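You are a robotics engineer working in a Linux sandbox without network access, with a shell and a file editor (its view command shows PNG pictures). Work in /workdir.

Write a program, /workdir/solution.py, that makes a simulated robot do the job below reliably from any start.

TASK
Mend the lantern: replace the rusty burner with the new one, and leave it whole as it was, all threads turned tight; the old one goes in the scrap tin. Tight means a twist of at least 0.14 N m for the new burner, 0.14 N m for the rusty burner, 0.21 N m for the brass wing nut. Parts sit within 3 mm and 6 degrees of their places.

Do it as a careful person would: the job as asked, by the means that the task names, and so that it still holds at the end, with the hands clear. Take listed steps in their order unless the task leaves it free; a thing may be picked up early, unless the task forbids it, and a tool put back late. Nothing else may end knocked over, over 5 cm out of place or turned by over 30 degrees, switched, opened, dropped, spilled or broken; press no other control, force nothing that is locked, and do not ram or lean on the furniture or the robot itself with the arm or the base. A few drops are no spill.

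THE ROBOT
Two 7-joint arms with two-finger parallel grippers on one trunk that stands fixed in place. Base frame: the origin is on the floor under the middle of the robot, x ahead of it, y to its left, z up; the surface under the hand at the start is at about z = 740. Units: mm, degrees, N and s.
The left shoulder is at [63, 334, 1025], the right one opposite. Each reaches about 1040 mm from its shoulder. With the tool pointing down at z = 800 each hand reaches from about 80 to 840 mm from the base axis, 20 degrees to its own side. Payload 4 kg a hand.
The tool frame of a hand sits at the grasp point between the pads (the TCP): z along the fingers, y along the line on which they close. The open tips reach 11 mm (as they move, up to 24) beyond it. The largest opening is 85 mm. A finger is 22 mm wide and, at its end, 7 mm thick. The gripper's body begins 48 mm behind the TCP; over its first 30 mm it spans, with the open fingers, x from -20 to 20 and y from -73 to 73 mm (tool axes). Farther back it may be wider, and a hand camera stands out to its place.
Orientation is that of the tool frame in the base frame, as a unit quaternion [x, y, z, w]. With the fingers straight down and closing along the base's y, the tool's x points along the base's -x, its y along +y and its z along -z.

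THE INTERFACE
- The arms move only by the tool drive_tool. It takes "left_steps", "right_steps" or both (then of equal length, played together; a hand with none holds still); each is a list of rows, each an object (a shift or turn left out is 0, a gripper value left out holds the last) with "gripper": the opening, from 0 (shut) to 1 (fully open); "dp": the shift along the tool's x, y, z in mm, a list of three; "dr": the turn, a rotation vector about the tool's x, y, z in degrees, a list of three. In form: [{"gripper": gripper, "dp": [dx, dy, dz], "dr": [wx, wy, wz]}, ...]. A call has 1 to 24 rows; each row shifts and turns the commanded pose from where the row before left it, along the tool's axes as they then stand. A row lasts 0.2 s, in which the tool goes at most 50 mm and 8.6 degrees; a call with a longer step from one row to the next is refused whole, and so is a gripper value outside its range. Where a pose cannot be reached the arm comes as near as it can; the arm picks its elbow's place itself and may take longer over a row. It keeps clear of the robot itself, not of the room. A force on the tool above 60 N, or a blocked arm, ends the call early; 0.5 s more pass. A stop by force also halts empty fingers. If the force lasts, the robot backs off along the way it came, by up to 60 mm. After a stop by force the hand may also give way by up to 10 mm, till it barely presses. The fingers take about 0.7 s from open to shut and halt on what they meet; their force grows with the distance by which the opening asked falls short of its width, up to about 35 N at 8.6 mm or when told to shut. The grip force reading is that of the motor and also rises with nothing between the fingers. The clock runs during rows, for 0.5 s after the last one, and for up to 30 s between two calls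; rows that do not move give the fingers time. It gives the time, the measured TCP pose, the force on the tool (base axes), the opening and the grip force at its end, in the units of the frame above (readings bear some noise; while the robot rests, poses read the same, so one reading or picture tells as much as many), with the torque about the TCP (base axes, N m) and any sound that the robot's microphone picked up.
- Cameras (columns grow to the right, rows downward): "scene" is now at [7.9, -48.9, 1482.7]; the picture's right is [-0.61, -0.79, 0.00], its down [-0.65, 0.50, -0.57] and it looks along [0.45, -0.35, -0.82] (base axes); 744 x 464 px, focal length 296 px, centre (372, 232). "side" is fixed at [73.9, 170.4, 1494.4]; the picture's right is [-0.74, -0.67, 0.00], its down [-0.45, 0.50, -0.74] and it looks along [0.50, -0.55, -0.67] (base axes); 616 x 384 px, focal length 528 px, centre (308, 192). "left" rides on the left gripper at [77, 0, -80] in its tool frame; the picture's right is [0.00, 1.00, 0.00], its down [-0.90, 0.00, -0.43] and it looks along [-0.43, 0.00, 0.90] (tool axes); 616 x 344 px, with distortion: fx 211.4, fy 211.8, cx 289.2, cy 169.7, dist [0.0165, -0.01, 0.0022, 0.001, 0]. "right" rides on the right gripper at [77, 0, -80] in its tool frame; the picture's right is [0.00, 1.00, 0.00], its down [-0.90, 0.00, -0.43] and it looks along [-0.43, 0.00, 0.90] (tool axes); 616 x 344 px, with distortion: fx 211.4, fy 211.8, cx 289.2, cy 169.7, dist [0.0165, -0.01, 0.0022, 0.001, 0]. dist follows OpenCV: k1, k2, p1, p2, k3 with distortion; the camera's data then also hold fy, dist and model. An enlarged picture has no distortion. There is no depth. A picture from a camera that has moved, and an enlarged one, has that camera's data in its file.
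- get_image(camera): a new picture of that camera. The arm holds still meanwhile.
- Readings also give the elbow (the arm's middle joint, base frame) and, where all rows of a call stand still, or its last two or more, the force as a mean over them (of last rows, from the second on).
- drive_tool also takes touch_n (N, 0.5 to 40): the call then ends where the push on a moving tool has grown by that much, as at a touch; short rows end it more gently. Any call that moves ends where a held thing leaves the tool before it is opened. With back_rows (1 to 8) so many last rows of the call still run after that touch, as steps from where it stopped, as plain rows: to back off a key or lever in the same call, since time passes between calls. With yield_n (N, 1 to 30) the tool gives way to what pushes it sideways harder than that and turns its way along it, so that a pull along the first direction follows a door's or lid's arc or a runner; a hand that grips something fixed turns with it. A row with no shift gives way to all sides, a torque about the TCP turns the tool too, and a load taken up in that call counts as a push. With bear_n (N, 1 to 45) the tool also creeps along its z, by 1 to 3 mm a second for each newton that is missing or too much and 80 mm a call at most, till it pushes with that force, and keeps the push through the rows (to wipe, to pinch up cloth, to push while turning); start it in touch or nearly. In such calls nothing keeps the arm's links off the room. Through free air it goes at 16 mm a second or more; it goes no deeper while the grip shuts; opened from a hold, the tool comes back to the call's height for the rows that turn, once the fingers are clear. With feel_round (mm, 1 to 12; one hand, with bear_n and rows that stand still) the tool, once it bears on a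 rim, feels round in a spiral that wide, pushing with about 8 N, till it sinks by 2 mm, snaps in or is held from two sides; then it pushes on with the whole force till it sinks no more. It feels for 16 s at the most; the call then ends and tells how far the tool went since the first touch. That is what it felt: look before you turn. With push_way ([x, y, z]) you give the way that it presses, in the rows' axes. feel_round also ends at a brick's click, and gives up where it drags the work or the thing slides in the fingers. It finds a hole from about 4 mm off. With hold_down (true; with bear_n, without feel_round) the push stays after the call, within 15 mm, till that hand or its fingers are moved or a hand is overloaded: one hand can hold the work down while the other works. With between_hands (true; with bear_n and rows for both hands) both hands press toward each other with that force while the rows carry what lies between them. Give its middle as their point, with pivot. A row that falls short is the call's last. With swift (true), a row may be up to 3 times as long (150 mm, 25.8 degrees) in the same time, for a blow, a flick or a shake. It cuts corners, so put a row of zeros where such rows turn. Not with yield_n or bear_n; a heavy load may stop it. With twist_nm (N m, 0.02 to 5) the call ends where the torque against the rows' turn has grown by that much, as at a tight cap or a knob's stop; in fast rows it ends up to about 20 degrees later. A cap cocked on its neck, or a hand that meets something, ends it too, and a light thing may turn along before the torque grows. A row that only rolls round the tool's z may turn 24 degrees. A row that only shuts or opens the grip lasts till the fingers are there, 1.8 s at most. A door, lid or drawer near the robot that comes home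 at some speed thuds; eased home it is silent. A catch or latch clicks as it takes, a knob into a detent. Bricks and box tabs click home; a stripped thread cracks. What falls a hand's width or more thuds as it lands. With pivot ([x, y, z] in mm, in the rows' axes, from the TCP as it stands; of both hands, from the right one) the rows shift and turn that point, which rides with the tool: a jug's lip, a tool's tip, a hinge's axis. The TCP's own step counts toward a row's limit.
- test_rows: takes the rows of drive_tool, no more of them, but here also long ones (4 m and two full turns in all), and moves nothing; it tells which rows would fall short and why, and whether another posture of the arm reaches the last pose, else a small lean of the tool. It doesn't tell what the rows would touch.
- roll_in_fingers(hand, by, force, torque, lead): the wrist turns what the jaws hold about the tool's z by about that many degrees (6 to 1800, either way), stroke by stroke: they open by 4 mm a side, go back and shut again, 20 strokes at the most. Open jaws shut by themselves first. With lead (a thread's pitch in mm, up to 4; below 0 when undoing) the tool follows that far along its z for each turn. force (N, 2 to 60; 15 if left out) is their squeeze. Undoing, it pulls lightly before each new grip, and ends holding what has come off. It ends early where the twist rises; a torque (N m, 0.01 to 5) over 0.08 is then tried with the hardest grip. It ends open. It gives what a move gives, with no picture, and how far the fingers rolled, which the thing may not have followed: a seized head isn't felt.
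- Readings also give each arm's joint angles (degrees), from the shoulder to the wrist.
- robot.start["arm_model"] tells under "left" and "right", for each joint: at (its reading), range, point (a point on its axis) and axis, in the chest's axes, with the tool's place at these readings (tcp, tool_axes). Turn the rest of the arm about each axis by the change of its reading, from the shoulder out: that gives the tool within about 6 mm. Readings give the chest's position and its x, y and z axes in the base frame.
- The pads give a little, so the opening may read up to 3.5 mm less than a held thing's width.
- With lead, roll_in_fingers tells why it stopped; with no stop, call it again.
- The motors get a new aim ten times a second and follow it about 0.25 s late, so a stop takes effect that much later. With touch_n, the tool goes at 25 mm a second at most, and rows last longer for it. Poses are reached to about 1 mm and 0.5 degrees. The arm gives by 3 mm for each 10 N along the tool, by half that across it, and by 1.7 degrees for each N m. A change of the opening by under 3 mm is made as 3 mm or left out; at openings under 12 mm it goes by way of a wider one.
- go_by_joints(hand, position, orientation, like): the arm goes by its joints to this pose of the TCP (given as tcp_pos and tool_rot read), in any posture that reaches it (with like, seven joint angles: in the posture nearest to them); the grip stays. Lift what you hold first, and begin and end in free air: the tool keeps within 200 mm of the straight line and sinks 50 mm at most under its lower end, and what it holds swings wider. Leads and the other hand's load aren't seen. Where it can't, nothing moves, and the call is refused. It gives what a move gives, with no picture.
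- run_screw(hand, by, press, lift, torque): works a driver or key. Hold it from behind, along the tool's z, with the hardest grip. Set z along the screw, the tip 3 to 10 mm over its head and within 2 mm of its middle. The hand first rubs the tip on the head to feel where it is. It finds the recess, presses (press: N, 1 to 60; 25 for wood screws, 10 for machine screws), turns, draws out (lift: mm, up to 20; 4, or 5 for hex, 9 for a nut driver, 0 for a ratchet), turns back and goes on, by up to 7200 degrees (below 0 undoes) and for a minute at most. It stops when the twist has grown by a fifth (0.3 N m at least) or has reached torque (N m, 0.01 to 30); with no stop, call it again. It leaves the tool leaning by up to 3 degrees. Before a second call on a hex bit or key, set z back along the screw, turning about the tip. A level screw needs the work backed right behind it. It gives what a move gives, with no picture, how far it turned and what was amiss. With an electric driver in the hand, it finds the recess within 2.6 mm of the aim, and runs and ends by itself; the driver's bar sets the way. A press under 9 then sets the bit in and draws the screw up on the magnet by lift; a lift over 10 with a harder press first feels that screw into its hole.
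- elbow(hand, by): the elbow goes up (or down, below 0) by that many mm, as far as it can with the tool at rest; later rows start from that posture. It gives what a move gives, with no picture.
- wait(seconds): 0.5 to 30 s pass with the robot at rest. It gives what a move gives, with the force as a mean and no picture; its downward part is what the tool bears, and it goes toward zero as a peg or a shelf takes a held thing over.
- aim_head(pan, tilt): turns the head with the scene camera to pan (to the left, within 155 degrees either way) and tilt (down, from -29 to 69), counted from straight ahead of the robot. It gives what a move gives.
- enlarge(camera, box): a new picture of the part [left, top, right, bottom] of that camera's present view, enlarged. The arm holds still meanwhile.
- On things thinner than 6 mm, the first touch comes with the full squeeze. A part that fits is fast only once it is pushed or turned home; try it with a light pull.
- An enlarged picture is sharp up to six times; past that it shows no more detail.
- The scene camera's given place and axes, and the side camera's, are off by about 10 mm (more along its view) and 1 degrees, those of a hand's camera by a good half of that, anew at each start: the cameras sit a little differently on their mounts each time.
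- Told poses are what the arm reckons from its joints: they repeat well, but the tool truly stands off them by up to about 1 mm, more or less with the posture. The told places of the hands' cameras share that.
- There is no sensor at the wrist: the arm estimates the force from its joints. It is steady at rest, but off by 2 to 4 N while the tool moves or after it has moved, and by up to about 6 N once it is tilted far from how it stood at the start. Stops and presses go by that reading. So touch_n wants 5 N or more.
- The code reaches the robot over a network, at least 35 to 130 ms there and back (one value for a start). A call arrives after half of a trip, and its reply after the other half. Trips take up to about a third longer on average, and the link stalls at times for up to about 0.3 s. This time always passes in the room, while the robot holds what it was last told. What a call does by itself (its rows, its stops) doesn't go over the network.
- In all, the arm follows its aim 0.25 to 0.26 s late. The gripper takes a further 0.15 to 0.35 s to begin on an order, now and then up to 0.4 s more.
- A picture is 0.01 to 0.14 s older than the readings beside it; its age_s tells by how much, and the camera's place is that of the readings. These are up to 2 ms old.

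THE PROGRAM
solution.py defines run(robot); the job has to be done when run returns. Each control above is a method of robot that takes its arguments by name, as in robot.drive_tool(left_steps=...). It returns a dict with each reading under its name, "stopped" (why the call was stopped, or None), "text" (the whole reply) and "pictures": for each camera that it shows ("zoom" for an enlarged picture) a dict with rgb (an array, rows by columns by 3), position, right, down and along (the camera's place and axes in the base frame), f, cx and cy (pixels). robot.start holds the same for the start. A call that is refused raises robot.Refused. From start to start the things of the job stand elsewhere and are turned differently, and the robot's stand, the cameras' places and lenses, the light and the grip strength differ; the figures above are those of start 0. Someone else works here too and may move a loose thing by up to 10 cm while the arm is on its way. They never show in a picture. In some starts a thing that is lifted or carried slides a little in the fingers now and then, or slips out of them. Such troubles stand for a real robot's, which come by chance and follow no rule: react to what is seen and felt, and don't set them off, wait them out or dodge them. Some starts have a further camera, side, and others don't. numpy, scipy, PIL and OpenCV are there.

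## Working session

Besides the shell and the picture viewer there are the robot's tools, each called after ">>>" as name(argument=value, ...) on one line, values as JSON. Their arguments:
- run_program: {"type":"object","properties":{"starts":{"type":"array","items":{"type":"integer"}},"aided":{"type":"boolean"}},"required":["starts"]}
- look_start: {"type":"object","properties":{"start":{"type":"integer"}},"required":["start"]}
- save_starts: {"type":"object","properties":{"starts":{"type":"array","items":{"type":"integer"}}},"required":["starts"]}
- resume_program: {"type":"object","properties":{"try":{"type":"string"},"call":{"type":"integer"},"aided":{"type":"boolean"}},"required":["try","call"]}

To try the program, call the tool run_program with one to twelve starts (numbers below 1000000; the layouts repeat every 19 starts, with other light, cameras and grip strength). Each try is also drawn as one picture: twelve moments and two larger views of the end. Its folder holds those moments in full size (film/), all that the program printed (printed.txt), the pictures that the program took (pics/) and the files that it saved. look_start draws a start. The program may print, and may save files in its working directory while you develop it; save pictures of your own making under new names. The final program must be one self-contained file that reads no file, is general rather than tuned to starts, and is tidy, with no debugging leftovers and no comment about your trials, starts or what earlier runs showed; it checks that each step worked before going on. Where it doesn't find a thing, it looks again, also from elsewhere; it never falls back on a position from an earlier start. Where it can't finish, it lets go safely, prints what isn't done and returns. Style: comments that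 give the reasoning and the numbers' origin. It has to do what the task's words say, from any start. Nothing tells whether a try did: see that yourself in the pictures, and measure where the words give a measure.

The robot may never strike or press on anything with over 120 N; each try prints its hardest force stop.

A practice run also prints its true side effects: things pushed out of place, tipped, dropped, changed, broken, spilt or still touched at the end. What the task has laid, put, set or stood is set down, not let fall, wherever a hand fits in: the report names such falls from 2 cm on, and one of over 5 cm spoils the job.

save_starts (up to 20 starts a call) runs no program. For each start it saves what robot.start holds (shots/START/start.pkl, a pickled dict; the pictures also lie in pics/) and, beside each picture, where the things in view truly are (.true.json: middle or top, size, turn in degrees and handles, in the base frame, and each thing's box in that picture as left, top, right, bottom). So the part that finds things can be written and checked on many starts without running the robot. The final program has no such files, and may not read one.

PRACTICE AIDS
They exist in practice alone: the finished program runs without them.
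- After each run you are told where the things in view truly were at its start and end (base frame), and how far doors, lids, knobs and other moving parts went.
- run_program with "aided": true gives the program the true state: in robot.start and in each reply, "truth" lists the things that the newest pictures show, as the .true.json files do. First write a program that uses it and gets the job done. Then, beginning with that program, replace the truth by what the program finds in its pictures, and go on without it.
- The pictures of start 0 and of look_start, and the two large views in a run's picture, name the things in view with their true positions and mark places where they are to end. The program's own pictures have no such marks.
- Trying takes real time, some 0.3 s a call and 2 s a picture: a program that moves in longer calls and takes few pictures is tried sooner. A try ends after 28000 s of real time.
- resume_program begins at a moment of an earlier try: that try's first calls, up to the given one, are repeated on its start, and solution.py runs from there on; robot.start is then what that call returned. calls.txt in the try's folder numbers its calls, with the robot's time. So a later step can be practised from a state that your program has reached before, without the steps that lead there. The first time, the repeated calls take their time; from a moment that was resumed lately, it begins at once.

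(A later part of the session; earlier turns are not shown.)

View /tmp/all_scene.jpg

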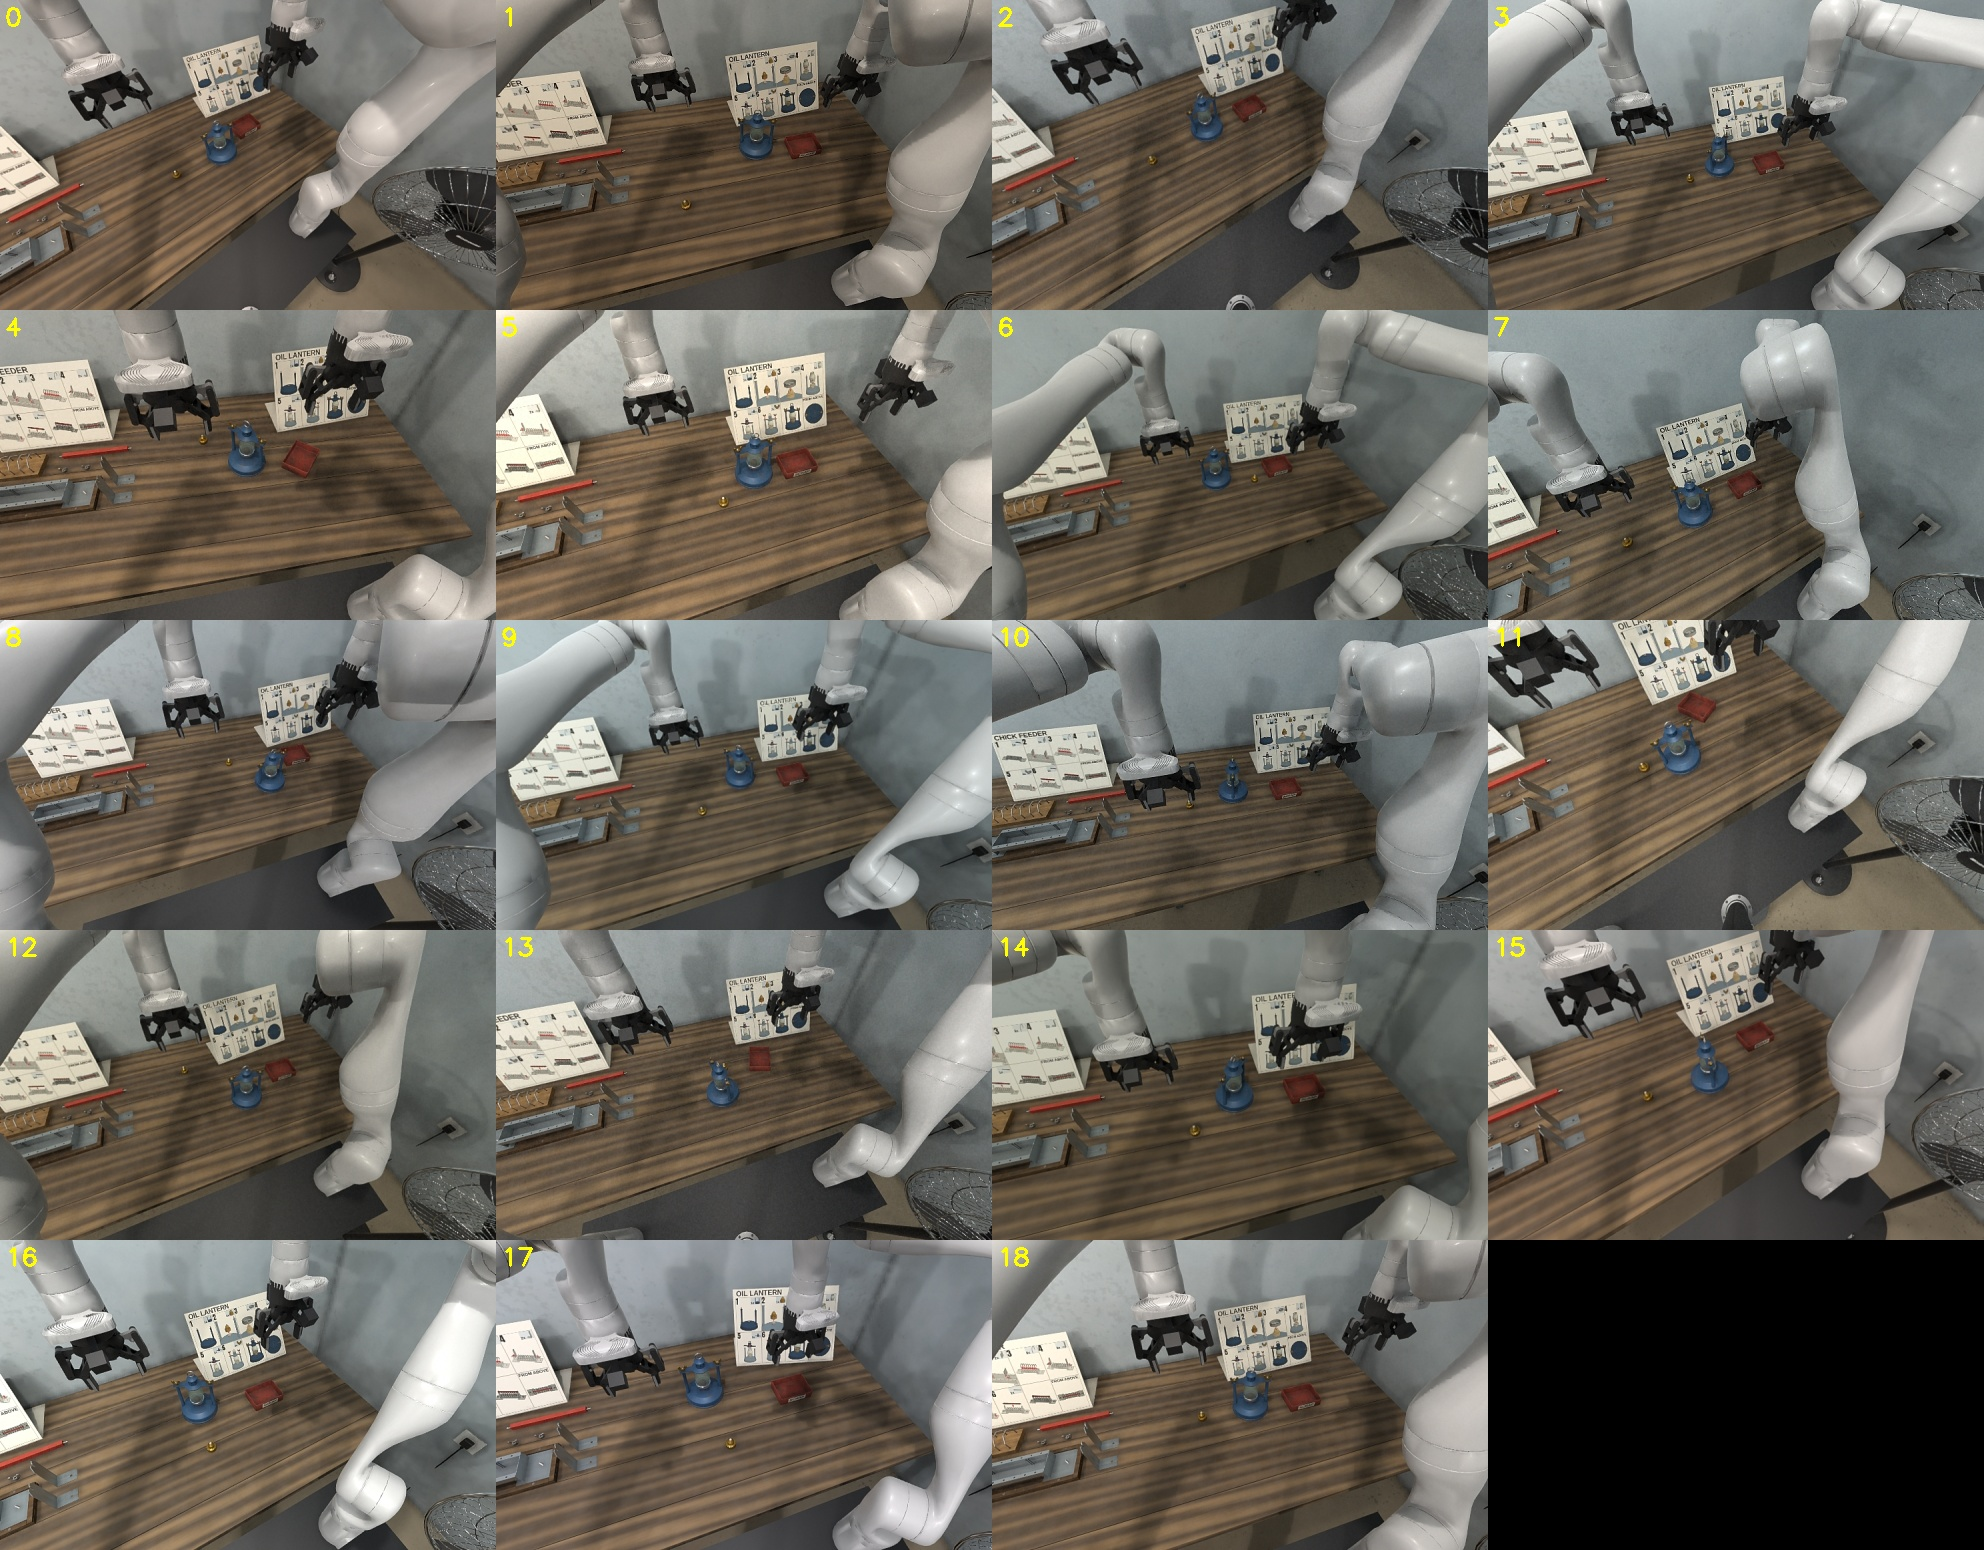

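```bash
cd /workdir; mkdir -p dev; cat > dev/base.py <<'E'
import numpy as np, math, cv2, pickle
from scipy.spatial.transform import Rotation as Rot

def down(yaw=0.0):
    return (Rot.from_euler('z', yaw, degrees=True) * Rot.from_quat([0,1,0,0]))

class Bot:
    def __init__(s, robot):
        s.r = robot; s.last = robot.start
    def pose(s, h):
        return np.array(s.last[h+'_tcp_pos'],float), Rot.from_quat(s.last[h+'_tool_rot'])
    def call(s, name, **k):
        o = getattr(s.r, name)(**k)
        if 'left_tcp_pos' in o: s.last = o
        return o
    def rows(s, h, p, R=None, step=40., turn=8., grip=None):
        p0,R0 = s.pose(h)
        R = R0 if R is None else R
        p = np.array(p,float)
        rv = (R0.inv()*R).as_rotvec(degrees=True)
        n = max(1, int(math.ceil(max(np.linalg.norm(p-p0)/step, np.linalg.norm(rv)/turn))))
        out=[]; Rc=R0
        for i in range(n):
            row={'dp':Rc.inv().apply((p-p0)/n).tolist(),'dr':(rv/n).tolist()}
            if grip is not None: row['gripper']=grip
            out.append(row); Rc=Rc*Rot.from_rotvec(rv/n,degrees=True)
        return out
    def move(s,h,p,R=None,step=40.,turn=8.,grip=None,**k):
        rows=s.rows(h,p,R,step,turn,grip)
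        for i in range(0,len(rows),24):
            o=s.call('drive_tool',**{h+'_steps':rows[i:i+24]},**k)
            if o['stopped']: break
        return o
    def grip(s,h,g,n=1):
        return s.call('drive_tool',**{h+'_steps':[{'gripper':g}]*n})
    def show(s,h,tag=''):
        o=s.last
        print(tag,'t',o['t'],o[h+'_tcp_pos'],np.round((Rot.from_quat(o[h+'_tool_rot'])*down().inv()).as_rotvec(degrees=True),1),'F',o[h+'_wrist_force'],'T',o[h+'_wrist_torque'],'w',o[h+'_width'],o[h+'_grasp_force'],'J',o[h+'_joint angles'],'stop',o['stopped'])
def project(pic,P):
    d=np.array(P,float)-pic['position']
    z=d@pic['along']
    return np.stack([pic['cx']+pic['f']*(d@pic['right'])/z, pic['cy']+pic.get('fy',pic['f'])*(d@pic['down'])/z],-1)
E
cat dev/base.py > solution.py; cat >> solution.py <<'E'
def zoom(b,cam,P,half):
    pic=b.r.get_image(camera=cam)['pictures'][cam]
    u,v=project(pic,P)
    o=b.r.enlarge(camera=cam,box=[int(u-half*1.3),int(v-half),int(u+half*1.3),int(v+half)])
    print({k:(x if k!='rgb' else x.shape) for k,x in o['pictures']['zoom'].items()})
    return o
def run(robot):
    b=Bot(robot)
    print(robot.start['truth'])
    o=robot.enlarge(camera='side',box=[170,0,380,195]); print(o['text'], o.keys())
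    o=robot.enlarge(camera='side',box=[230,175,370,305])
    o=robot.enlarge(camera='side',box=[165,315,215,360])
    L=np.array([519,-271,850.])
    o=b.move('right',[600,-330,1000],down(0)); print(o['text'], o.keys(), o['pictures'].keys())
    b.show('right')
    robot.get_image(camera='right')
    # look at the card
    b.move('right',[560,-380,1080],Rot.from_euler('y',-20,degrees=True)*down(0)); b.show('right')
    robot.get_image(camera='right')
    b.move('right',[400,-271,1050],down(0)); b.show('right')
    b.move('right',[400,-271,900],Rot.from_euler('y',-30,degrees=True)*down(0)); b.show('right')
    zoom(b,'right',L,110)
    b.move('right',[380,-271,850],Rot.from_euler('y',-55,degrees=True)*down(0)); b.show('right')
    zoom(b,'right',L,110)
    zoom(b,'right',[524,-211,896],30)
    zoom(b,'right',[519,-271,805],50)
    zoom(b,'right',[519,-271,915],50)
    b.move('right',[400,-271,1050],down(0)); b.show('right')
    b.move('right',[560,-271,1020],down(0)); b.show('right')
    zoom(b,'right',L,100)
E
```

```text
(no output)
```

>>> run_program(starts=[0], aided=true)

```text
start 0: the program ran to its end; ended at 17 s after 24 calls; force stops 0; side effects: none; picture: runs/002_start0/film.png
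truly, at the start (base frame, mm): lantern tank middle [519.0, -271.0, 820.0], turned -95.0 degrees; globe cup middle [519.0, -271.0, 805.0], turned -95.0 degrees; glass globe middle [519.0, -271.0, 842.0], turned -95.0 degrees; lantern hood middle [519.0, -271.0, 913.0], turned -95.0 degrees; new burner middle [530.0, -48.0, 759.0], turned -162.0 degrees; brass wing nut middle [524.0, -211.0, 896.0], turned -95.0 degrees; brass wing nut middle [514.0, -331.0, 896.0], turned -95.0 degrees; rusty burner middle [519.0, -271.0, 802.0], turned -95.0 degrees; scrap tin top [575.0, -450.0, 744.0], turned -90.0 degrees
truly, at the end (base frame, mm): lantern tank middle [519.0, -271.0, 820.0], turned -95.0 degrees; globe cup middle [519.0, -271.0, 805.0], turned -95.0 degrees; glass globe middle [519.0, -271.0, 842.0], turned -95.0 degrees; lantern hood middle [519.0, -271.0, 913.0], turned -95.0 degrees; new burner middle [530.0, -48.0, 759.0], turned -162.0 degrees; brass wing nut middle [524.0, -211.0, 896.0], turned -95.0 degrees; brass wing nut middle [514.0, -331.0, 896.0], turned -95.0 degrees; rusty burner middle [519.0, -271.0, 802.0], turned -95.0 degrees; scrap tin top [575.0, -450.0, 744.0], turned -90.0 degrees; scrap tin middle [575.0, -450.0, 757.0], turned -90.0 degrees; lantern leaflet middle [835.0, -544.0, 873.0], turned -96.0 degrees
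top None
 t 5.2 [561.8, -378.9, 1079.1] [  0.2 -19.6   0.1] F [-1.5, 1.2, -1.1] T [-0.2, 0.03, -0.17] w 85.3 0.1 J [5.8, 12.7, 16.7, 89.5, -8.3, 59.2, -166.9] stop None
 t 8.1 [400.0, -271.7, 1049.1] [-0.3 -0.5 -0.2] F [0.4, 0.9, 1.0] T [-0.04, 0.05, -0.06] w 85.3 0.1 J [73.4, 10.8, 75.5, 101.7, -10.4, 75.4, -175.7] stop None
 t 10.1 [399.9, -270.5, 906.2] [ -0.1 -28.6   0.1] F [-1.0, 0.9, -0.3] T [-0.1, 0.03, -0.13] w 85.3 0.1 J [83.6, 8.7, 76.0, 144.9, -39.6, 5.9, -151.3] stop None
{'position': array([ 294.6, -271.8,  939.7]), 'right': array([-0.0042,  1.    , -0.0012]), 'down': array([0.5864, 0.0034, 0.8101]), 'along': array([ 0.8101,  0.0027, -0.5864]), 'f': 336.4, 'cx': 308.7, 'cy': 91.6, 'age_s': 0.1, 'rgb': (346, 616, 3)}
 t 11.1 [399.9, -270.4, 906.2] [  0.  -28.6   0.2] F [-0.9, 1.2, -0.3] T [-0.14, 0.04, -0.15] w 85.3 0.0 J [83.5, 8.6, 75.9, 145.0, -39.6, 5.9, -151.2] stop None
{'position': array([ 294.6, -271.9,  939.7]), 'right': array([-4.e-03,  1.e+00, -7.e-04]), 'down': array([0.5863, 0.0029, 0.8102]), 'along': array([ 0.8102,  0.0029, -0.5863]), 'f': 336.4, 'cx': 308.7, 'cy': 91.6, 'age_s': 0.124, 'rgb': (346, 616, 3)}
{'position': array([ 294.6, -271.9,  939.7]), 'right': array([-4.1e-03,  1.0e+00, -7.0e-04]), 'down': array([0.5863, 0.003 , 0.8102]), 'along': array([ 0.8102,  0.0029, -0.5863]), 'f': 1234.6, 'cx': -38.6, 'cy': -400.5, 'age_s': 0.113, 'rgb': (346, 616, 3)}
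{'position': array([ 294.6, -271.9,  939.7]), 'right': array([-4.1e-03,  1.0e+00, -8.0e-04]), 'down': array([0.5863, 0.003 , 0.8102]), 'along': array([ 0.8102,  0.0028, -0.5863]), 'f': 735.8, 'cx': 308.9, 'cy': 113.5, 'age_s': 0.116, 'rgb': (346, 616, 3)}
{'position': array([ 294.6, -271.9,  939.7]), 'right': array([-4.1e-03,  1.0e+00, -9.0e-04]), 'down': array([0.5863, 0.0031, 0.8102]), 'along': array([ 0.8102,  0.0028, -0.5863]), 'f': 745.4, 'cx': 308.9, 'cy': -246.0, 'age_s': 0.129, 'rgb': (346, 616, 3)}
 t 14.1 [399.2, -272.0, 1049.9] [ 0.1  0.1 -0.2] F [-1.1, 1.4, -0.5] T [-0.17, -0.28, 0.01] w 85.3 0.0 J [77.2, 16.6, 86.9, 101.5, -17.1, 78.1, -167.1] stop None
 t 16.5 [560.4, -270.2, 1021.5] [ 0.1 -0.2  0.2] F [-0.2, 0.9, -1.7] T [-0.16, 0.05, -0.06] w 85.3 0.0 J [42.0, 39.1, 68.2, 76.1, -36.1, 87.6, -157.3] stop None
{'position': array([ 483.4, -271.7, 1101. ]), 'right': array([-0.0058,  1.    ,  0.0023]), 'down': array([0.9012, 0.0043, 0.4334]), 'along': array([ 0.4334,  0.0046, -0.9012]), 'f': 366.7, 'cx': 308.9, 'cy': 290.6, 'age_s': 0.119, 'rgb': (346, 616, 3)}
```

```bash
cd /workdir/runs/002_start0; ls . pics film; cat printed.txt | cut -c1-1200| head -60; cat calls.txt
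```

```text
.:
calls.txt
film
film.png
pics
printed.txt
solution.py

film:
00_0s.png
01_0s.png
02_5s.png
03_5s.png
04_5s.png
05_10s.png
06_10s.png
07_16s.png
08_16s.png
09_16s.png
10_17s.png
11_17s.png

pics:
000_left.json
000_left.png
000_right.json
000_right.png
000_scene.json
000_scene.png
000_side.json
000_side.png
001_zoom.json
001_zoom.png
002_zoom.json
002_zoom.png
003_zoom.json
003_zoom.png
005_right.json
005_right.png
008_right.json
008_right.png
011_right.json
011_right.png
012_zoom.json
012_zoom.png
015_right.json
015_right.png
016_zoom.json
016_zoom.png
017_right.json
017_right.png
018_zoom.json
018_zoom.png
019_right.json
019_right.png
020_zoom.json
020_zoom.png
021_right.json
021_right.png
022_zoom.json
022_zoom.png
026_right.json
026_right.png
027_zoom.json
027_zoom.png
[{'name': 'lantern tank', 'centre': [519.0, -271.0, 820.0], 'size': [144.0, 144.0, 159.0], 'yaw': -95.0, 'tilt': 0, 'foot_top_z': [740.0, 899.0]}, {'name': 'globe cup', 'centre': [519.0, -271.0, 805.0], 'size': [54.0, 54.0, 13.0], 'yaw': -95.0, 'tilt': 0, 'foot_top_z': [799.0, 812.0]}, {'name': 'glass globe', 'centre': [519.0, -271.0, 842.0], 'size': [56.0, 56.0, 82.0], 'yaw': -95.0, 'tilt': 0, 'foot_top_z': [801.0, 883.0]}, {'name': 'lantern hood', 'centre': [519.0, -271.0, 913.0], 'size': [144.0, 62.0, 73.0], 'yaw': -95.0, 'tilt': 0, 'foot_top_z': [876.0, 950.0]}, {'name': 'new burner', 'centre': [530.0, -48.0, 759.0], 'size': [34.0, 34.0, 38.0], 'yaw': -162.0, 'tilt': 0, 'foot_top_z': [740.0, 778.0]}, {'name': 'brass wing nut', 'centre': [524.0, -211.0, 896.0], 'size': [31.0, 14.0, 20.0], 'yaw': -95.0, 'tilt': 0, 'foot_top_z': [886.0, 906.0]}, {'name': 'brass wing nut', 'centre': [514.0, -331.0, 896.0], 'size': [31.0, 14.0, 20.0], 'yaw': -95.0, 'tilt': 0, 'foot_top_z': [886.0, 906.0]},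 {'name': 'rusty burner', 'centre': [519.0, -271.0, 802.0], 'size': [34.0, 34.0, 38.0], 'yaw': -95.0, 'tilt': 0, 'foot_top_z': [783.0, 821.0]}, {'name': 'scrap tin', 'top': [575.0, -450.0, 744.0], 
1.97 times; it has an f, cx and cy of its own dict_keys(['stopped', 'text', '1.97 times; it has an f, cx and cy of its own', 'truth', 'pictures'])
t: 3.2
left_tcp_pos: [458.7, -22.4, 1164.4]
left_tool_rot: [0.0, 1.0, 0.0, 0.0]
left_wrist_force: [0.7, -0.6, 0.0]
left_wrist_torque: [0.14, 0.07, -0.08]
left_width: 85.3
left_grasp_force: 0.1
left_joint angles: [39.0, 34.0, -6.5, 37.7, 3.9, 108.5, 136.8]
left_elbow: [245.8, 185.9, 1374.0]
right_tcp_pos: [599.0, -330.6, 1000.7]
right_tool_rot: [0.0, 1.0, 0.0, 0.001]
right_wrist_force: [-1.3, 1.1, -0.5]
right_wrist_torque: [-0.09, -0.12, 0.04]
right_width: 85.3
right_grasp_force: 0.1
right_joint angles: [5.8, 33.3, 11.0, 69.1, -6.2, 78.0, -175.3]
right_elbow: [291.9, -312.0, 1375.8]
right joints allow a turn about the tool's z of: [0.0, -360.0]
chest position: [0.3, 0.0, 1024.8]
chest axes: [[1.0, 0.0, 0.0], [0.0, 1.0, 0.0], [0.0, 0.0, 1.0]]
head pan, tilt: [-37.5, 55.2] dict_keys(['stopped', 'text', 't', 'left_tcp_pos', 'left_tool_rot', 'left_wrist_force', 'left_wrist_torque', 'left_width', 'left_grasp_force', 'left_joint angles', 'left_elbow', 'right_tcp_pos', 'right_tool_rot', 'right_wrist_force', 'right_wrist_torque', 'right_width', 'right_grasp_force', 'right_joint angles', 'right_elbow', "right joints allow a turn about the tool's z of", 'chest position', 'chest axes', 'head pan, tilt', 'truth', 'pictures']) dict_keys([])
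 t 3.2 [599.0, -330.6, 1000.7] [ 0.  -0.1  0. ] F [-1.3, 1.1, -0.5] T [-0.09, -0.12, 0.04] w 85.3 0.1 J [5.8, 33.3, 11.0, 69.1, -6.2, 78.0, -175.3] stop None
 t 5.2 [561.8, -378.9, 1079.1] [  0.2 -19.6   0.1] F [-1.5, 1.2, -1.1] T [-0.2, 0.03, -0.17] w 85.3 0.1 J [5.8, 12.7, 16.7, 89.5, -8.3, 59.2, -166.9] stop None
 t 8.1 [400.0, -271.7, 1049.1] [-0.3 -0.5 -0.2] F [0.4, 0.9, 1.0] T [-0.04, 0.05, -0.06] w 85.3 0.1 J [73.4, 10.8, 75.5, 101.7, -10.4, 75.4, -175.7] stop None
 t 10.1 [399.9, -270.5, 906.2] [ -0.1 -28.6   0.1] F [-1.0, 0.9, -0.3] T [-0.1, 0.03, -0.13] w 85.3 0.1 J [83.6, 8.7, 76.0, 144.9, -39.6, 5.9, -151.3] stop None
{'position': array([ 294.6, -271.8,  939.7]), 'right': array([-0.0042,  1.    , -0.0012]), 'down': array([0.5864, 0.0034, 0.8101]), 'along': array([ 0.8101,  0.0027, -0.5864]), 'f': 336.4, 'cx': 308.7, 'cy': 91.6, 'age_s': 0.1, 'rgb': (346, 616, 3)}
 t 11.1 [399.9, -270.4, 906.2] [  0.  -28.6   0.2] F [-0.9, 1.2, -0.3] T [-0.14, 0.04, -0.15] w 85.3 0.0 J [83.5, 8.6, 75.9, 145.0, -39.6, 5.9, -151.2] stop None
{'position': array([ 294.6, -271.9,  939.7]), 'right': array([-4.e-03,  1.e+00, -7.e-04]), 'down': array([0.5863, 0.0029, 0.8102]), 'along': array([ 0.8102,  0.0029, -0.5863]), 'f': 336.4, 'cx': 308.7, 'cy': 91.6, 'age_s': 0.124, 'rgb': (346, 616, 3)}
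{'position': array([ 294.6, -271.9,  939.7]), 'right': array([-4.1e-03,  1.0e+00, -7.0e-04]), 'down': array([0.5863, 0.003 , 0.8102]), 'along': array([ 0.8102,  0.0029, -0.5863]), 'f': 1234.6, 'cx': -38.6, 'cy': -400.5, 'age_s': 0.113, 'rgb': (346, 616, 3)}
{'position': array([ 294.6, -271.9,  939.7]), 'right': array([-4.1e-03,  1.0e+00, -8.0e-04]), 'down': array([0.5863, 0.003 , 0.8102]), 'along': array([ 0.8102,  0.0028, -0.5863]), 'f': 735.8, 'cx': 308.9, 'cy': 113.5, 'age_s': 0.116, 'rgb': (346, 616, 3)}
{'position': array([ 294.6, -271.9,  939.7]), 'right': array([-4.1e-03,  1.0e+00, -9.0e-04]), 'down': array([0.5863, 0.0031, 0.8102]), 'along': array([ 0.8102,  0.0028, -0.5863]), 'f': 745.4, 'cx': 308.9, 'cy': -246.0, 'age_s': 0.129, 'rgb': (346, 616, 3)}
 t 14.1 [399.2, -272.0, 1049.9] [ 0.1  0.1 -0.2] F [-1.1, 1.4, -0.5] T [-0.17, -0.28, 0.01] w 85.3 0.0 J [77.2, 16.6, 86.9, 101.5, -17.1, 78.1, -167.1] stop None
 t 16.5 [560.4, -270.2, 1021.5] [ 0.1 -0.2  0.2] F [-0.2, 0.9, -1.7] T [-0.16, 0.05, -0.06] w 85.3 0.0 J [42.0, 39.1, 68.2, 76.1, -36.1, 87.6, -157.3] stop None
{'position': array([ 483.4, -271.7, 1101. ]), 'right': array([-0.0058,  1.    ,  0.0023]), 'down': array([0.9012, 0.0043, 0.4334]), 'along': array([ 0.4334,  0.0046, -0.9012]), 'f': 366.7, 'cx': 308.9, 'cy': 290.6, 'age_s': 0.119, 'rgb': (346, 616, 3)}
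1 0.1 s enlarge
2 0.2 s enlarge
3 0.2 s enlarge
4 3.2 s drive_tool
5 3.3 s get_image
6 5.2 s drive_tool
7 5.3 s get_image
8 8.1 s drive_tool
9 10.1 s drive_tool
10 10.2 s get_image
11 10.3 s enlarge
12 11.1 s drive_tool
13 11.1 s get_image
14 11.2 s enlarge
15 11.3 s get_image
16 11.4 s enlarge
17 11.5 s get_image
18 11.6 s enlarge
19 11.7 s get_image
20 11.8 s enlarge
21 14.1 s drive_tool
22 16.5 s drive_tool
23 16.5 s get_image
24 16.6 s enlarge
```

```bash
cd /workdir; cat > dev/mont.py <<'E'
import sys,cv2,numpy as np,os
out=sys.argv[1]; cols=int(sys.argv[2]); W=int(sys.argv[3]); fs=sys.argv[4:]
ims=[]
for f in fs:
    im=cv2.imread(f); h=int(im.shape[0]*W/im.shape[1]); im=cv2.resize(im,(W,h),interpolation=cv2.INTER_CUBIC if W>im.shape[1] else cv2.INTER_AREA)
    cv2.putText(im,os.path.basename(f)[:-4],(3,14),0,0.5,(0,255,255),1); ims.append(im)
rows=[]
for i in range(0,len(ims),cols):
    r=ims[i:i+cols]; H=max(x.shape[0] for x in r)
    r=[np.pad(x,((0,H-x.shape[0]),(0,0),(0,0))) for x in r]
    r=np.hstack(r); rows.append(np.pad(r,((0,0),(0,cols*W-r.shape[1]),(0,0))))
cv2.imwrite(out,np.vstack(rows))
E
cd runs/002_start0/pics; python3 /workdir/dev/mont.py /tmp/m.jpg 2 900 001_zoom.png 002_zoom.png 003_zoom.png 008_right.png;  python3 /workdir/dev/mont.py /tmp/m2.jpg 2 900 016_zoom.png 018_zoom.png 020_zoom.png 022_zoom.png 027_zoom.png 005_right.png
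```

```text
(no output)
```

View /tmp/m.jpg

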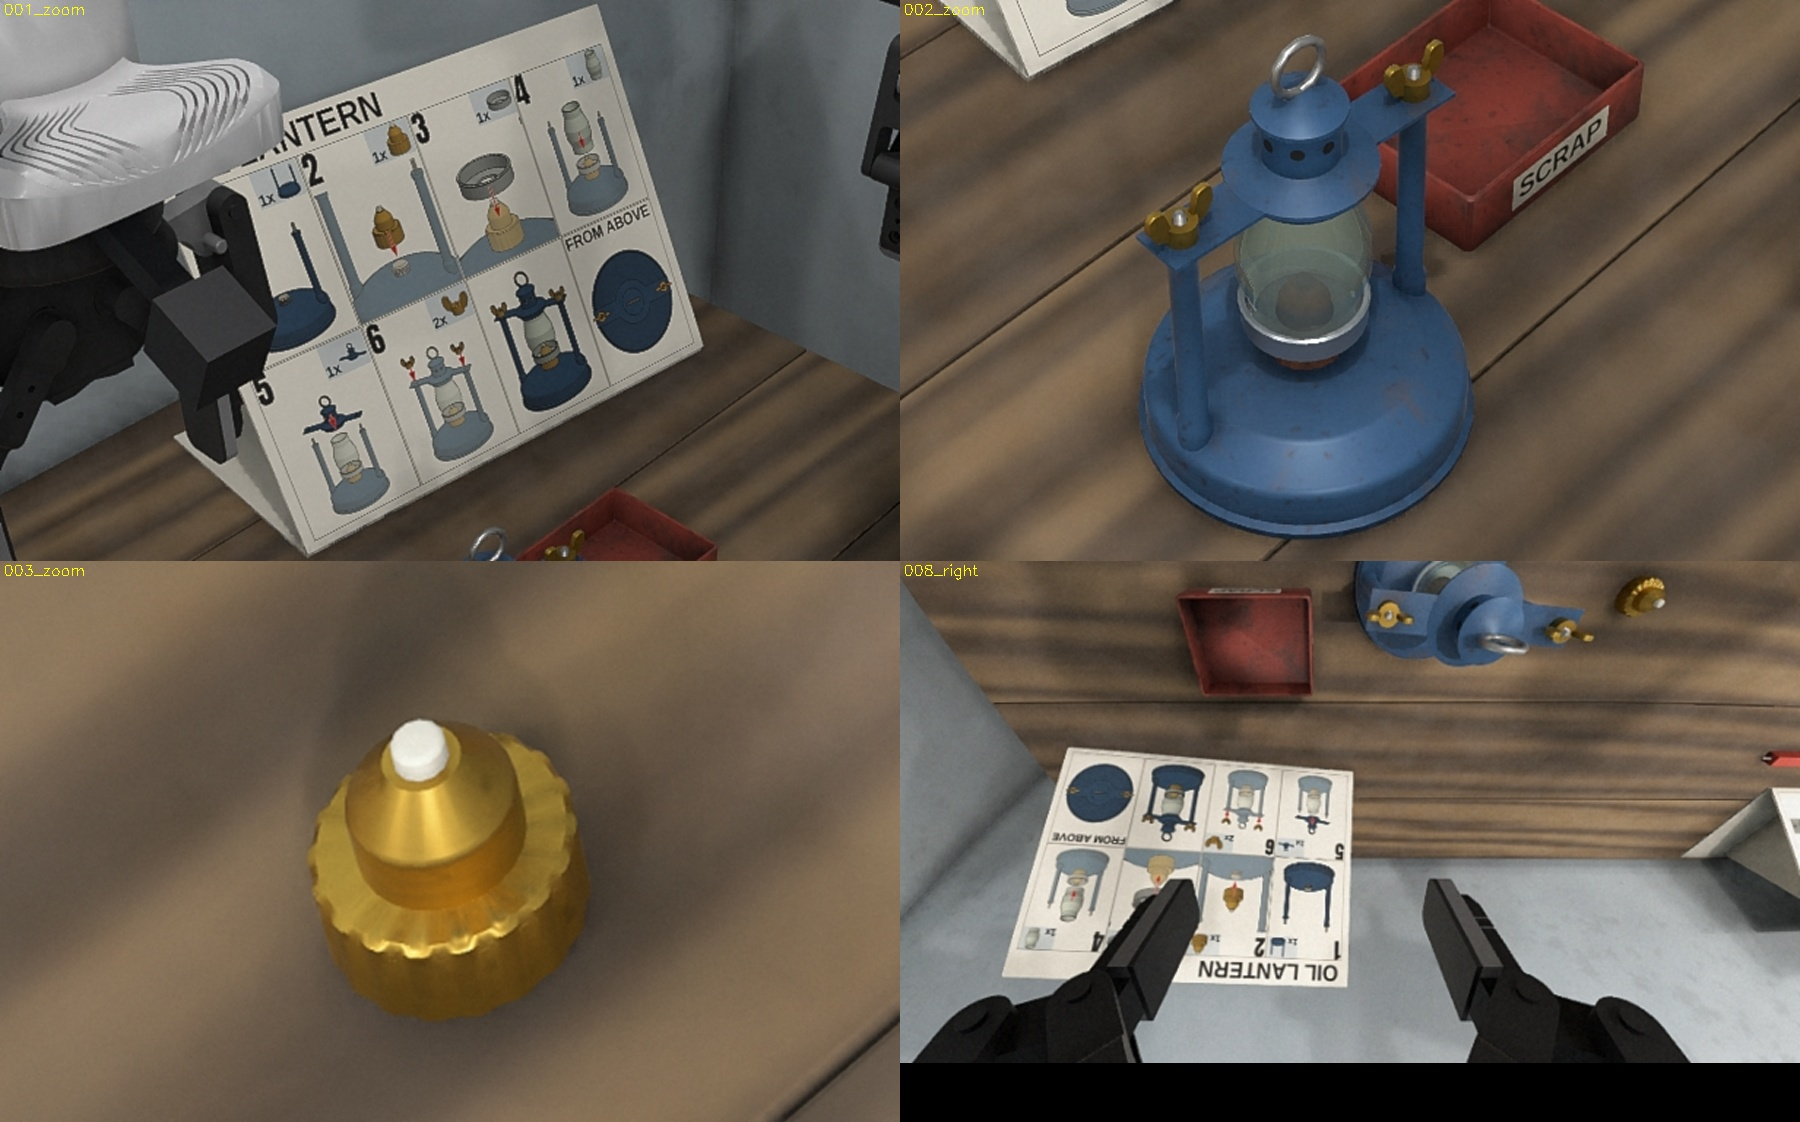

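View /tmp/m2.jpg

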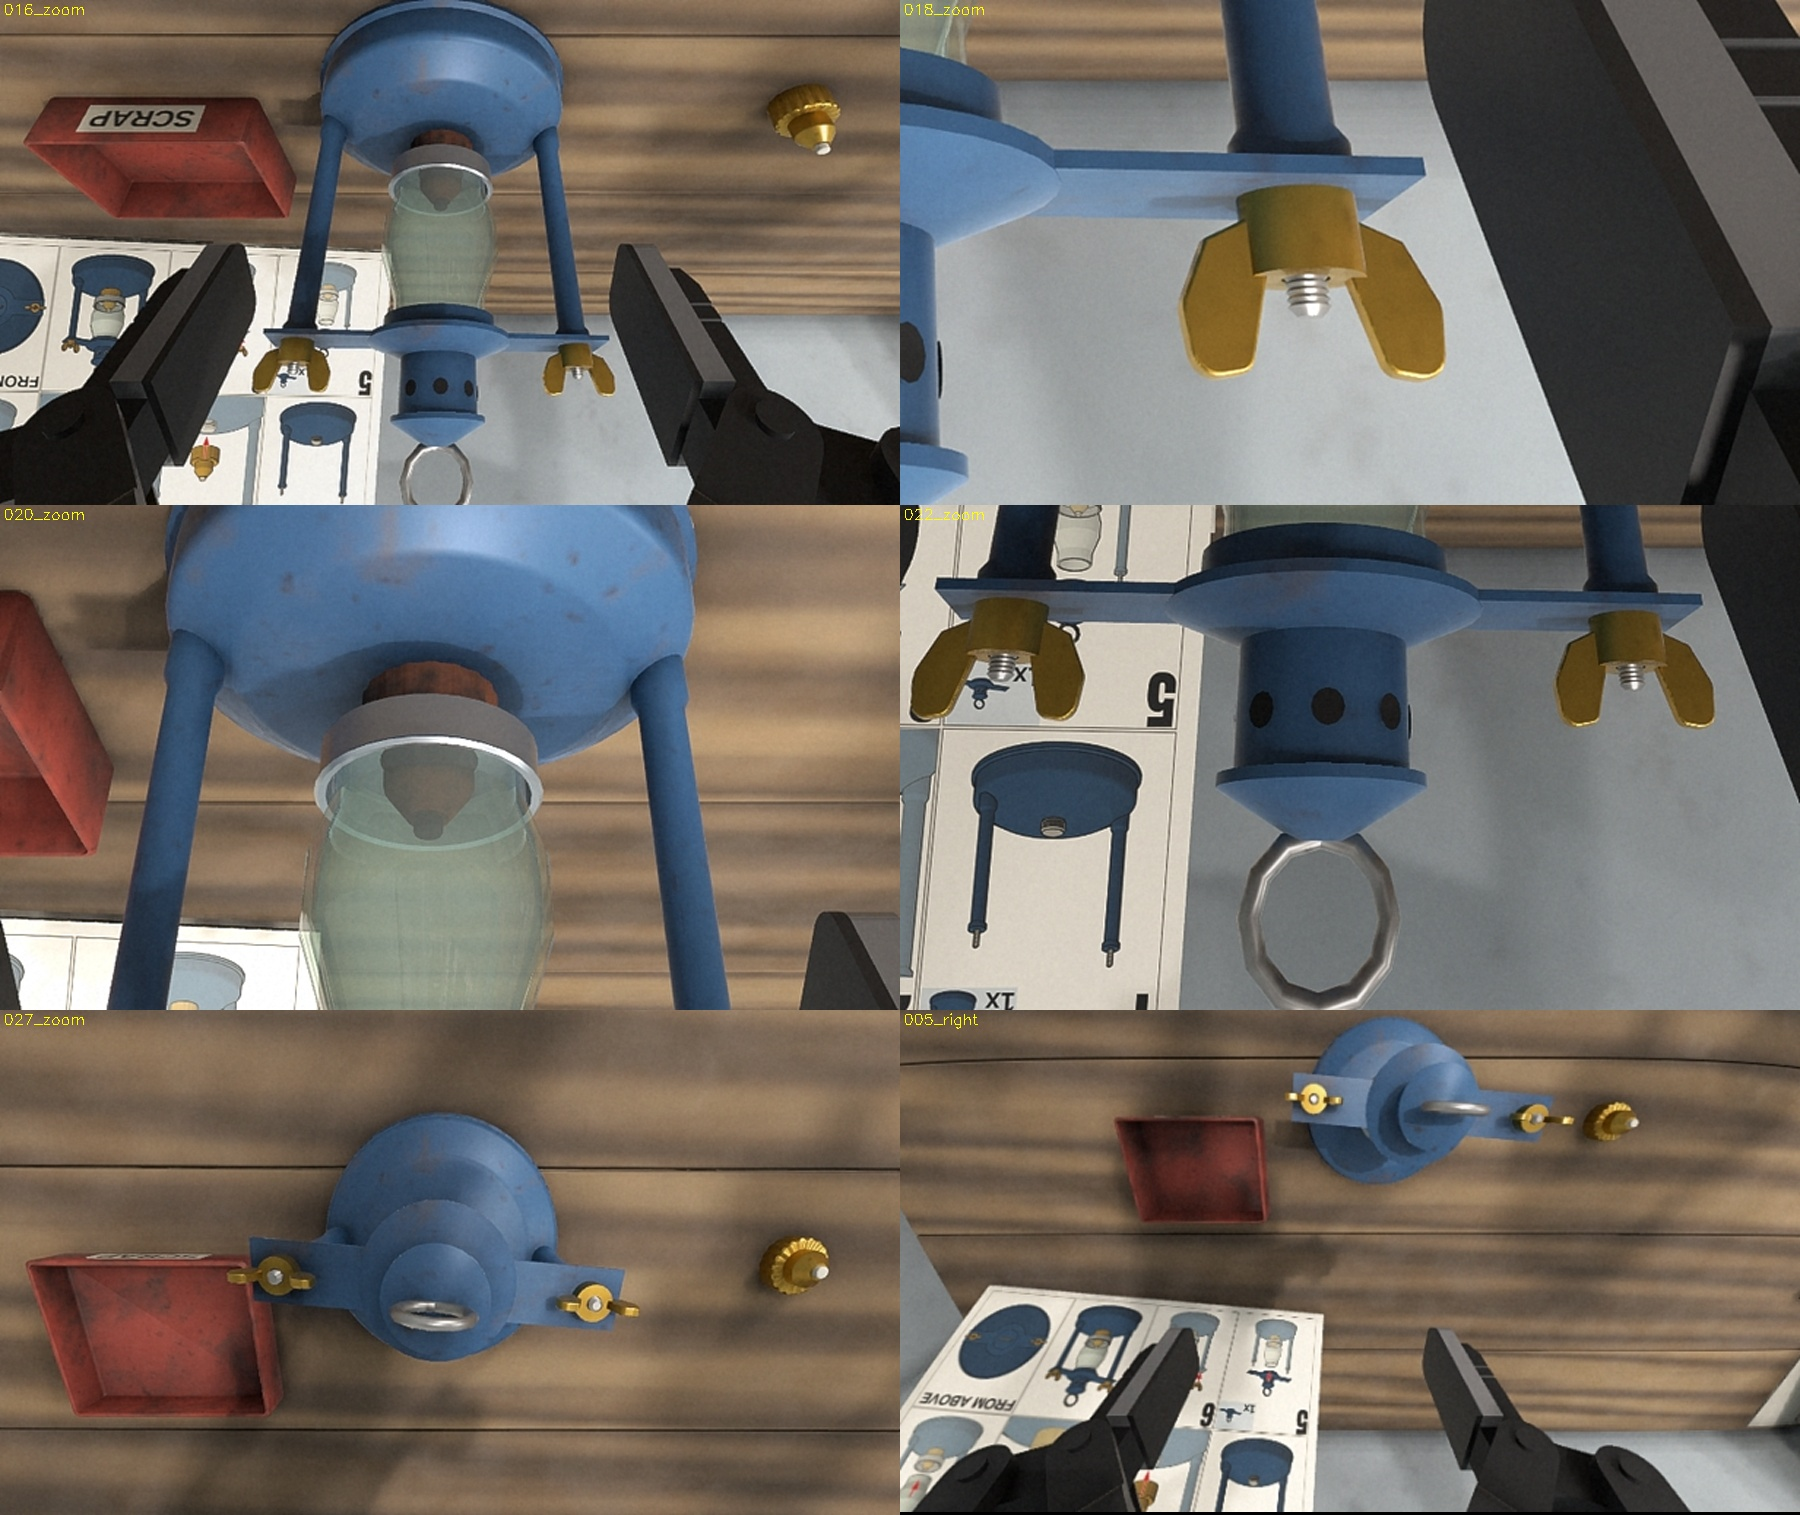

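```bash
cd /workdir; cat dev/base.py > solution.py; cat >> solution.py <<'E'
def run(robot):
    b=Bot(robot)
    b.move('left',[400,350,1150]); b.show('left')
    b.call('aim_head',pan=-10,tilt=35)
    pic=robot.get_image(camera='scene')['pictures']['scene']
    P=np.array([520,-20,1080.])
    v=P+[0,-60,0]-pic['position']; v/=np.linalg.norm(v)
    z=np.array([0,1.,0]); z-=v*(v@z); z/=np.linalg.norm(z)
    x=-v; R=Rot.from_matrix(np.stack([x,np.cross(z,x),z],1))
    b.move('right',P,R); b.show('right')
    for roll in (0,90,180,-90):
        o=b.move('right',P,R*Rot.from_euler('z',roll,degrees=True)); b.show('right',roll)
        for g in ((1,0.7,0.5,0.25,0.0) if roll==0 else (0.5,)):
            b.grip('right',g,3)
            u,w=project(pic,P+[0,-60,0])
            o=robot.enlarge(camera='scene',box=[int(u-70),int(w-55),int(u+70),int(w+55)])
            pickle.dump((b.last,o['pictures']['zoom']),open(f'g_{roll}_{g}.pkl','wb'))
            b.show('right',g)
    b.move('right',P,R)
    b.move('right',[500,-250,1050],down(0)); b.show('right')
    for i in range(3):
        b.call('wait',seconds=1); b.show('right','wait')
    for dp in ([0,0,0],[1,0,0],[1,0,0],[0.3,0,0],[0.3,0,0],[0.3,0,0],[-0.5,0,0],[-0.5,0,0],[0,0.5,0],[0,0.5,0],[0,0,0.5],[0,0,0.5],[0,0,30],[0,0,0],[0,0,-30],[0,0,0]):
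        b.call('drive_tool',right_steps=[{'dp':dp}]); b.show('right',dp)
E
```

```text
(no output)
```

>>> run_program(starts=[0])

```text
start 0: the program ran to its end; ended at 51 s after 45 calls; force stops 0; side effects: none; picture: runs/003_start0/film.png
truly, at the start (base frame, mm): lantern tank middle [519.0, -271.0, 820.0], turned -95.0 degrees; globe cup middle [519.0, -271.0, 805.0], turned -95.0 degrees; glass globe middle [519.0, -271.0, 842.0], turned -95.0 degrees; lantern hood middle [519.0, -271.0, 913.0], turned -95.0 degrees; new burner middle [530.0, -48.0, 759.0], turned -162.0 degrees; brass wing nut middle [524.0, -211.0, 896.0], turned -95.0 degrees; brass wing nut middle [514.0, -331.0, 896.0], turned -95.0 degrees; rusty burner middle [519.0, -271.0, 802.0], turned -95.0 degrees; scrap tin top [575.0, -450.0, 744.0], turned -90.0 degrees
truly, at the end (base frame, mm): lantern tank middle [519.0, -271.0, 820.0], turned -95.0 degrees; globe cup middle [519.0, -271.0, 805.0], turned -95.0 degrees; glass globe middle [519.0, -271.0, 842.0], turned -95.0 degrees; lantern hood middle [519.0, -271.0, 913.0], turned -95.0 degrees; new burner middle [530.0, -48.0, 759.0], turned -162.0 degrees; brass wing nut middle [524.0, -211.0, 896.0], turned -95.0 degrees; brass wing nut middle [514.0, -331.0, 896.0], turned -95.0 degrees; rusty burner middle [519.0, -271.0, 802.0], turned -95.0 degrees; scrap tin top [575.0, -450.0, 744.0], turned -90.0 degrees; scrap tin middle [575.0, -450.0, 757.0], turned -90.0 degrees; fork bracket middle [510.0, 292.0, 802.0], turned -90.0 degrees; fork bracket middle [585.0, 292.0, 802.0], turned -90.0 degrees
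5 -0.3] F [0.3, 2.1, 0.4] T [-0.28, -0.02, 0.04] w 42.5 0.0 J [44.3, 23.3, 51.2, 83.9, -18.0, 81.0, -173.0] stop None
[1, 0, 0] t 40.5 [497.7, -249.9, 1050.8] [-0.2 -0.5 -0.3] F [2.1, 1.9, 0.1] T [-0.27, 0.3, -0.04] w 42.5 0.2 J [44.5, 23.2, 51.2, 84.0, -17.9, 81.0, -173.1] stop None
[0.3, 0, 0] t 41.3 [497.7, -249.9, 1050.8] [-0.2 -0.5 -0.2] F [2.1, 2.0, 0.2] T [-0.29, 0.29, -0.03] w 42.5 0.1 J [44.5, 23.2, 51.2, 84.0, -17.9, 81.0, -173.1] stop None
[0.3, 0, 0] t 42.1 [497.7, -249.9, 1050.8] [-0.2 -0.3 -0.2] F [2.0, 1.9, 0.2] T [-0.28, 0.29, -0.04] w 42.5 0.2 J [44.5, 23.2, 51.2, 84.0, -17.9, 81.0, -173.1] stop None
[0.3, 0, 0] t 42.9 [497.7, -249.9, 1050.8] [-0.2 -0.3 -0.2] F [2.2, 2.0, 0.1] T [-0.3, 0.31, -0.03] w 42.5 0.0 J [44.5, 23.2, 51.2, 84.0, -17.9, 81.0, -173.1] stop None
[-0.5, 0, 0] t 43.6 [497.7, -249.9, 1050.8] [-0.2 -0.5 -0.2] F [2.2, 2.0, 0.1] T [-0.29, 0.31, -0.05] w 42.5 0.1 J [44.5, 23.2, 51.2, 84.0, -17.9, 81.0, -173.1] stop None
[-0.5, 0, 0] t 44.4 [497.7, -249.9, 1050.8] [-0.2 -0.5 -0.2] F [2.2, 1.8, 0.0] T [-0.26, 0.3, -0.03] w 42.5 0.0 J [44.5, 23.2, 51.2, 84.0, -17.9, 81.0, -173.1] stop None
[0, 0.5, 0] t 45.3 [497.7, -249.9, 1050.8] [-0.2 -0.5 -0.2] F [2.2, 2.0, -0.1] T [-0.29, 0.32, -0.03] w 42.5 0.0 J [44.5, 23.2, 51.2, 84.0, -17.9, 81.0, -173.1] stop None
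[0, 0.5, 0] t 46.0 [497.9, -248.9, 1051.0] [-0.2 -0.5 -0.2] F [1.9, 0.1, 0.0] T [0.0, 0.23, -0.01] w 42.5 0.0 J [44.5, 23.2, 51.2, 84.0, -17.9, 81.0, -173.2] stop None
[0, 0, 0.5] t 46.8 [497.9, -249.1, 1051.0] [-0.3 -0.3 -0.3] F [1.9, 0.1, 0.0] T [-0.03, 0.22, -0.02] w 42.5 0.1 J [44.5, 23.3, 51.2, 84.0, -17.9, 81.0, -173.2] stop None
[0, 0, 0.5] t 47.6 [498.1, -248.9, 1049.9] [-0.2 -0.5 -0.2] F [0.5, 0.6, -0.8] T [-0.08, 0.06, -0.07] w 42.5 0.0 J [44.5, 23.3, 51.2, 84.1, -17.9, 80.8, -173.2] stop None
[0, 0, 30] t 48.4 [498.2, -249.1, 1019.3] [-0.3 -0.3 -0.3] F [-0.2, 0.6, -0.6] T [-0.1, -0.16, -0.1] w 42.5 0.0 J [44.3, 24.6, 50.5, 88.3, -19.1, 76.0, -172.0] stop None
[0, 0, 0] t 49.1 [498.2, -249.2, 1019.6] [-0.2 -0.3 -0.1] F [-0.3, 0.6, -0.4] T [-0.12, -0.17, -0.08] w 42.5 0.0 J [44.3, 24.5, 50.5, 88.3, -19.0, 75.9, -172.0] stop None
[0, 0, -30] t 49.9 [498.3, -248.8, 1050.7] [-0.2 -0.3 -0.2] F [-0.5, 2.1, -1.3] T [-0.24, -0.06, -0.08] w 42.5 0.0 J [44.5, 23.2, 51.1, 84.1, -17.9, 80.8, -173.3] stop None
[0, 0, 0] t 50.7 [498.3, -249.1, 1050.3] [-0.2 -0.3 -0.3] F [-0.7, 1.7, -1.0] T [-0.16, -0.05, -0.08] w 42.5 0.0 J [44.4, 23.3, 51.1, 84.0, -17.9, 80.9, -173.2] stop None
```

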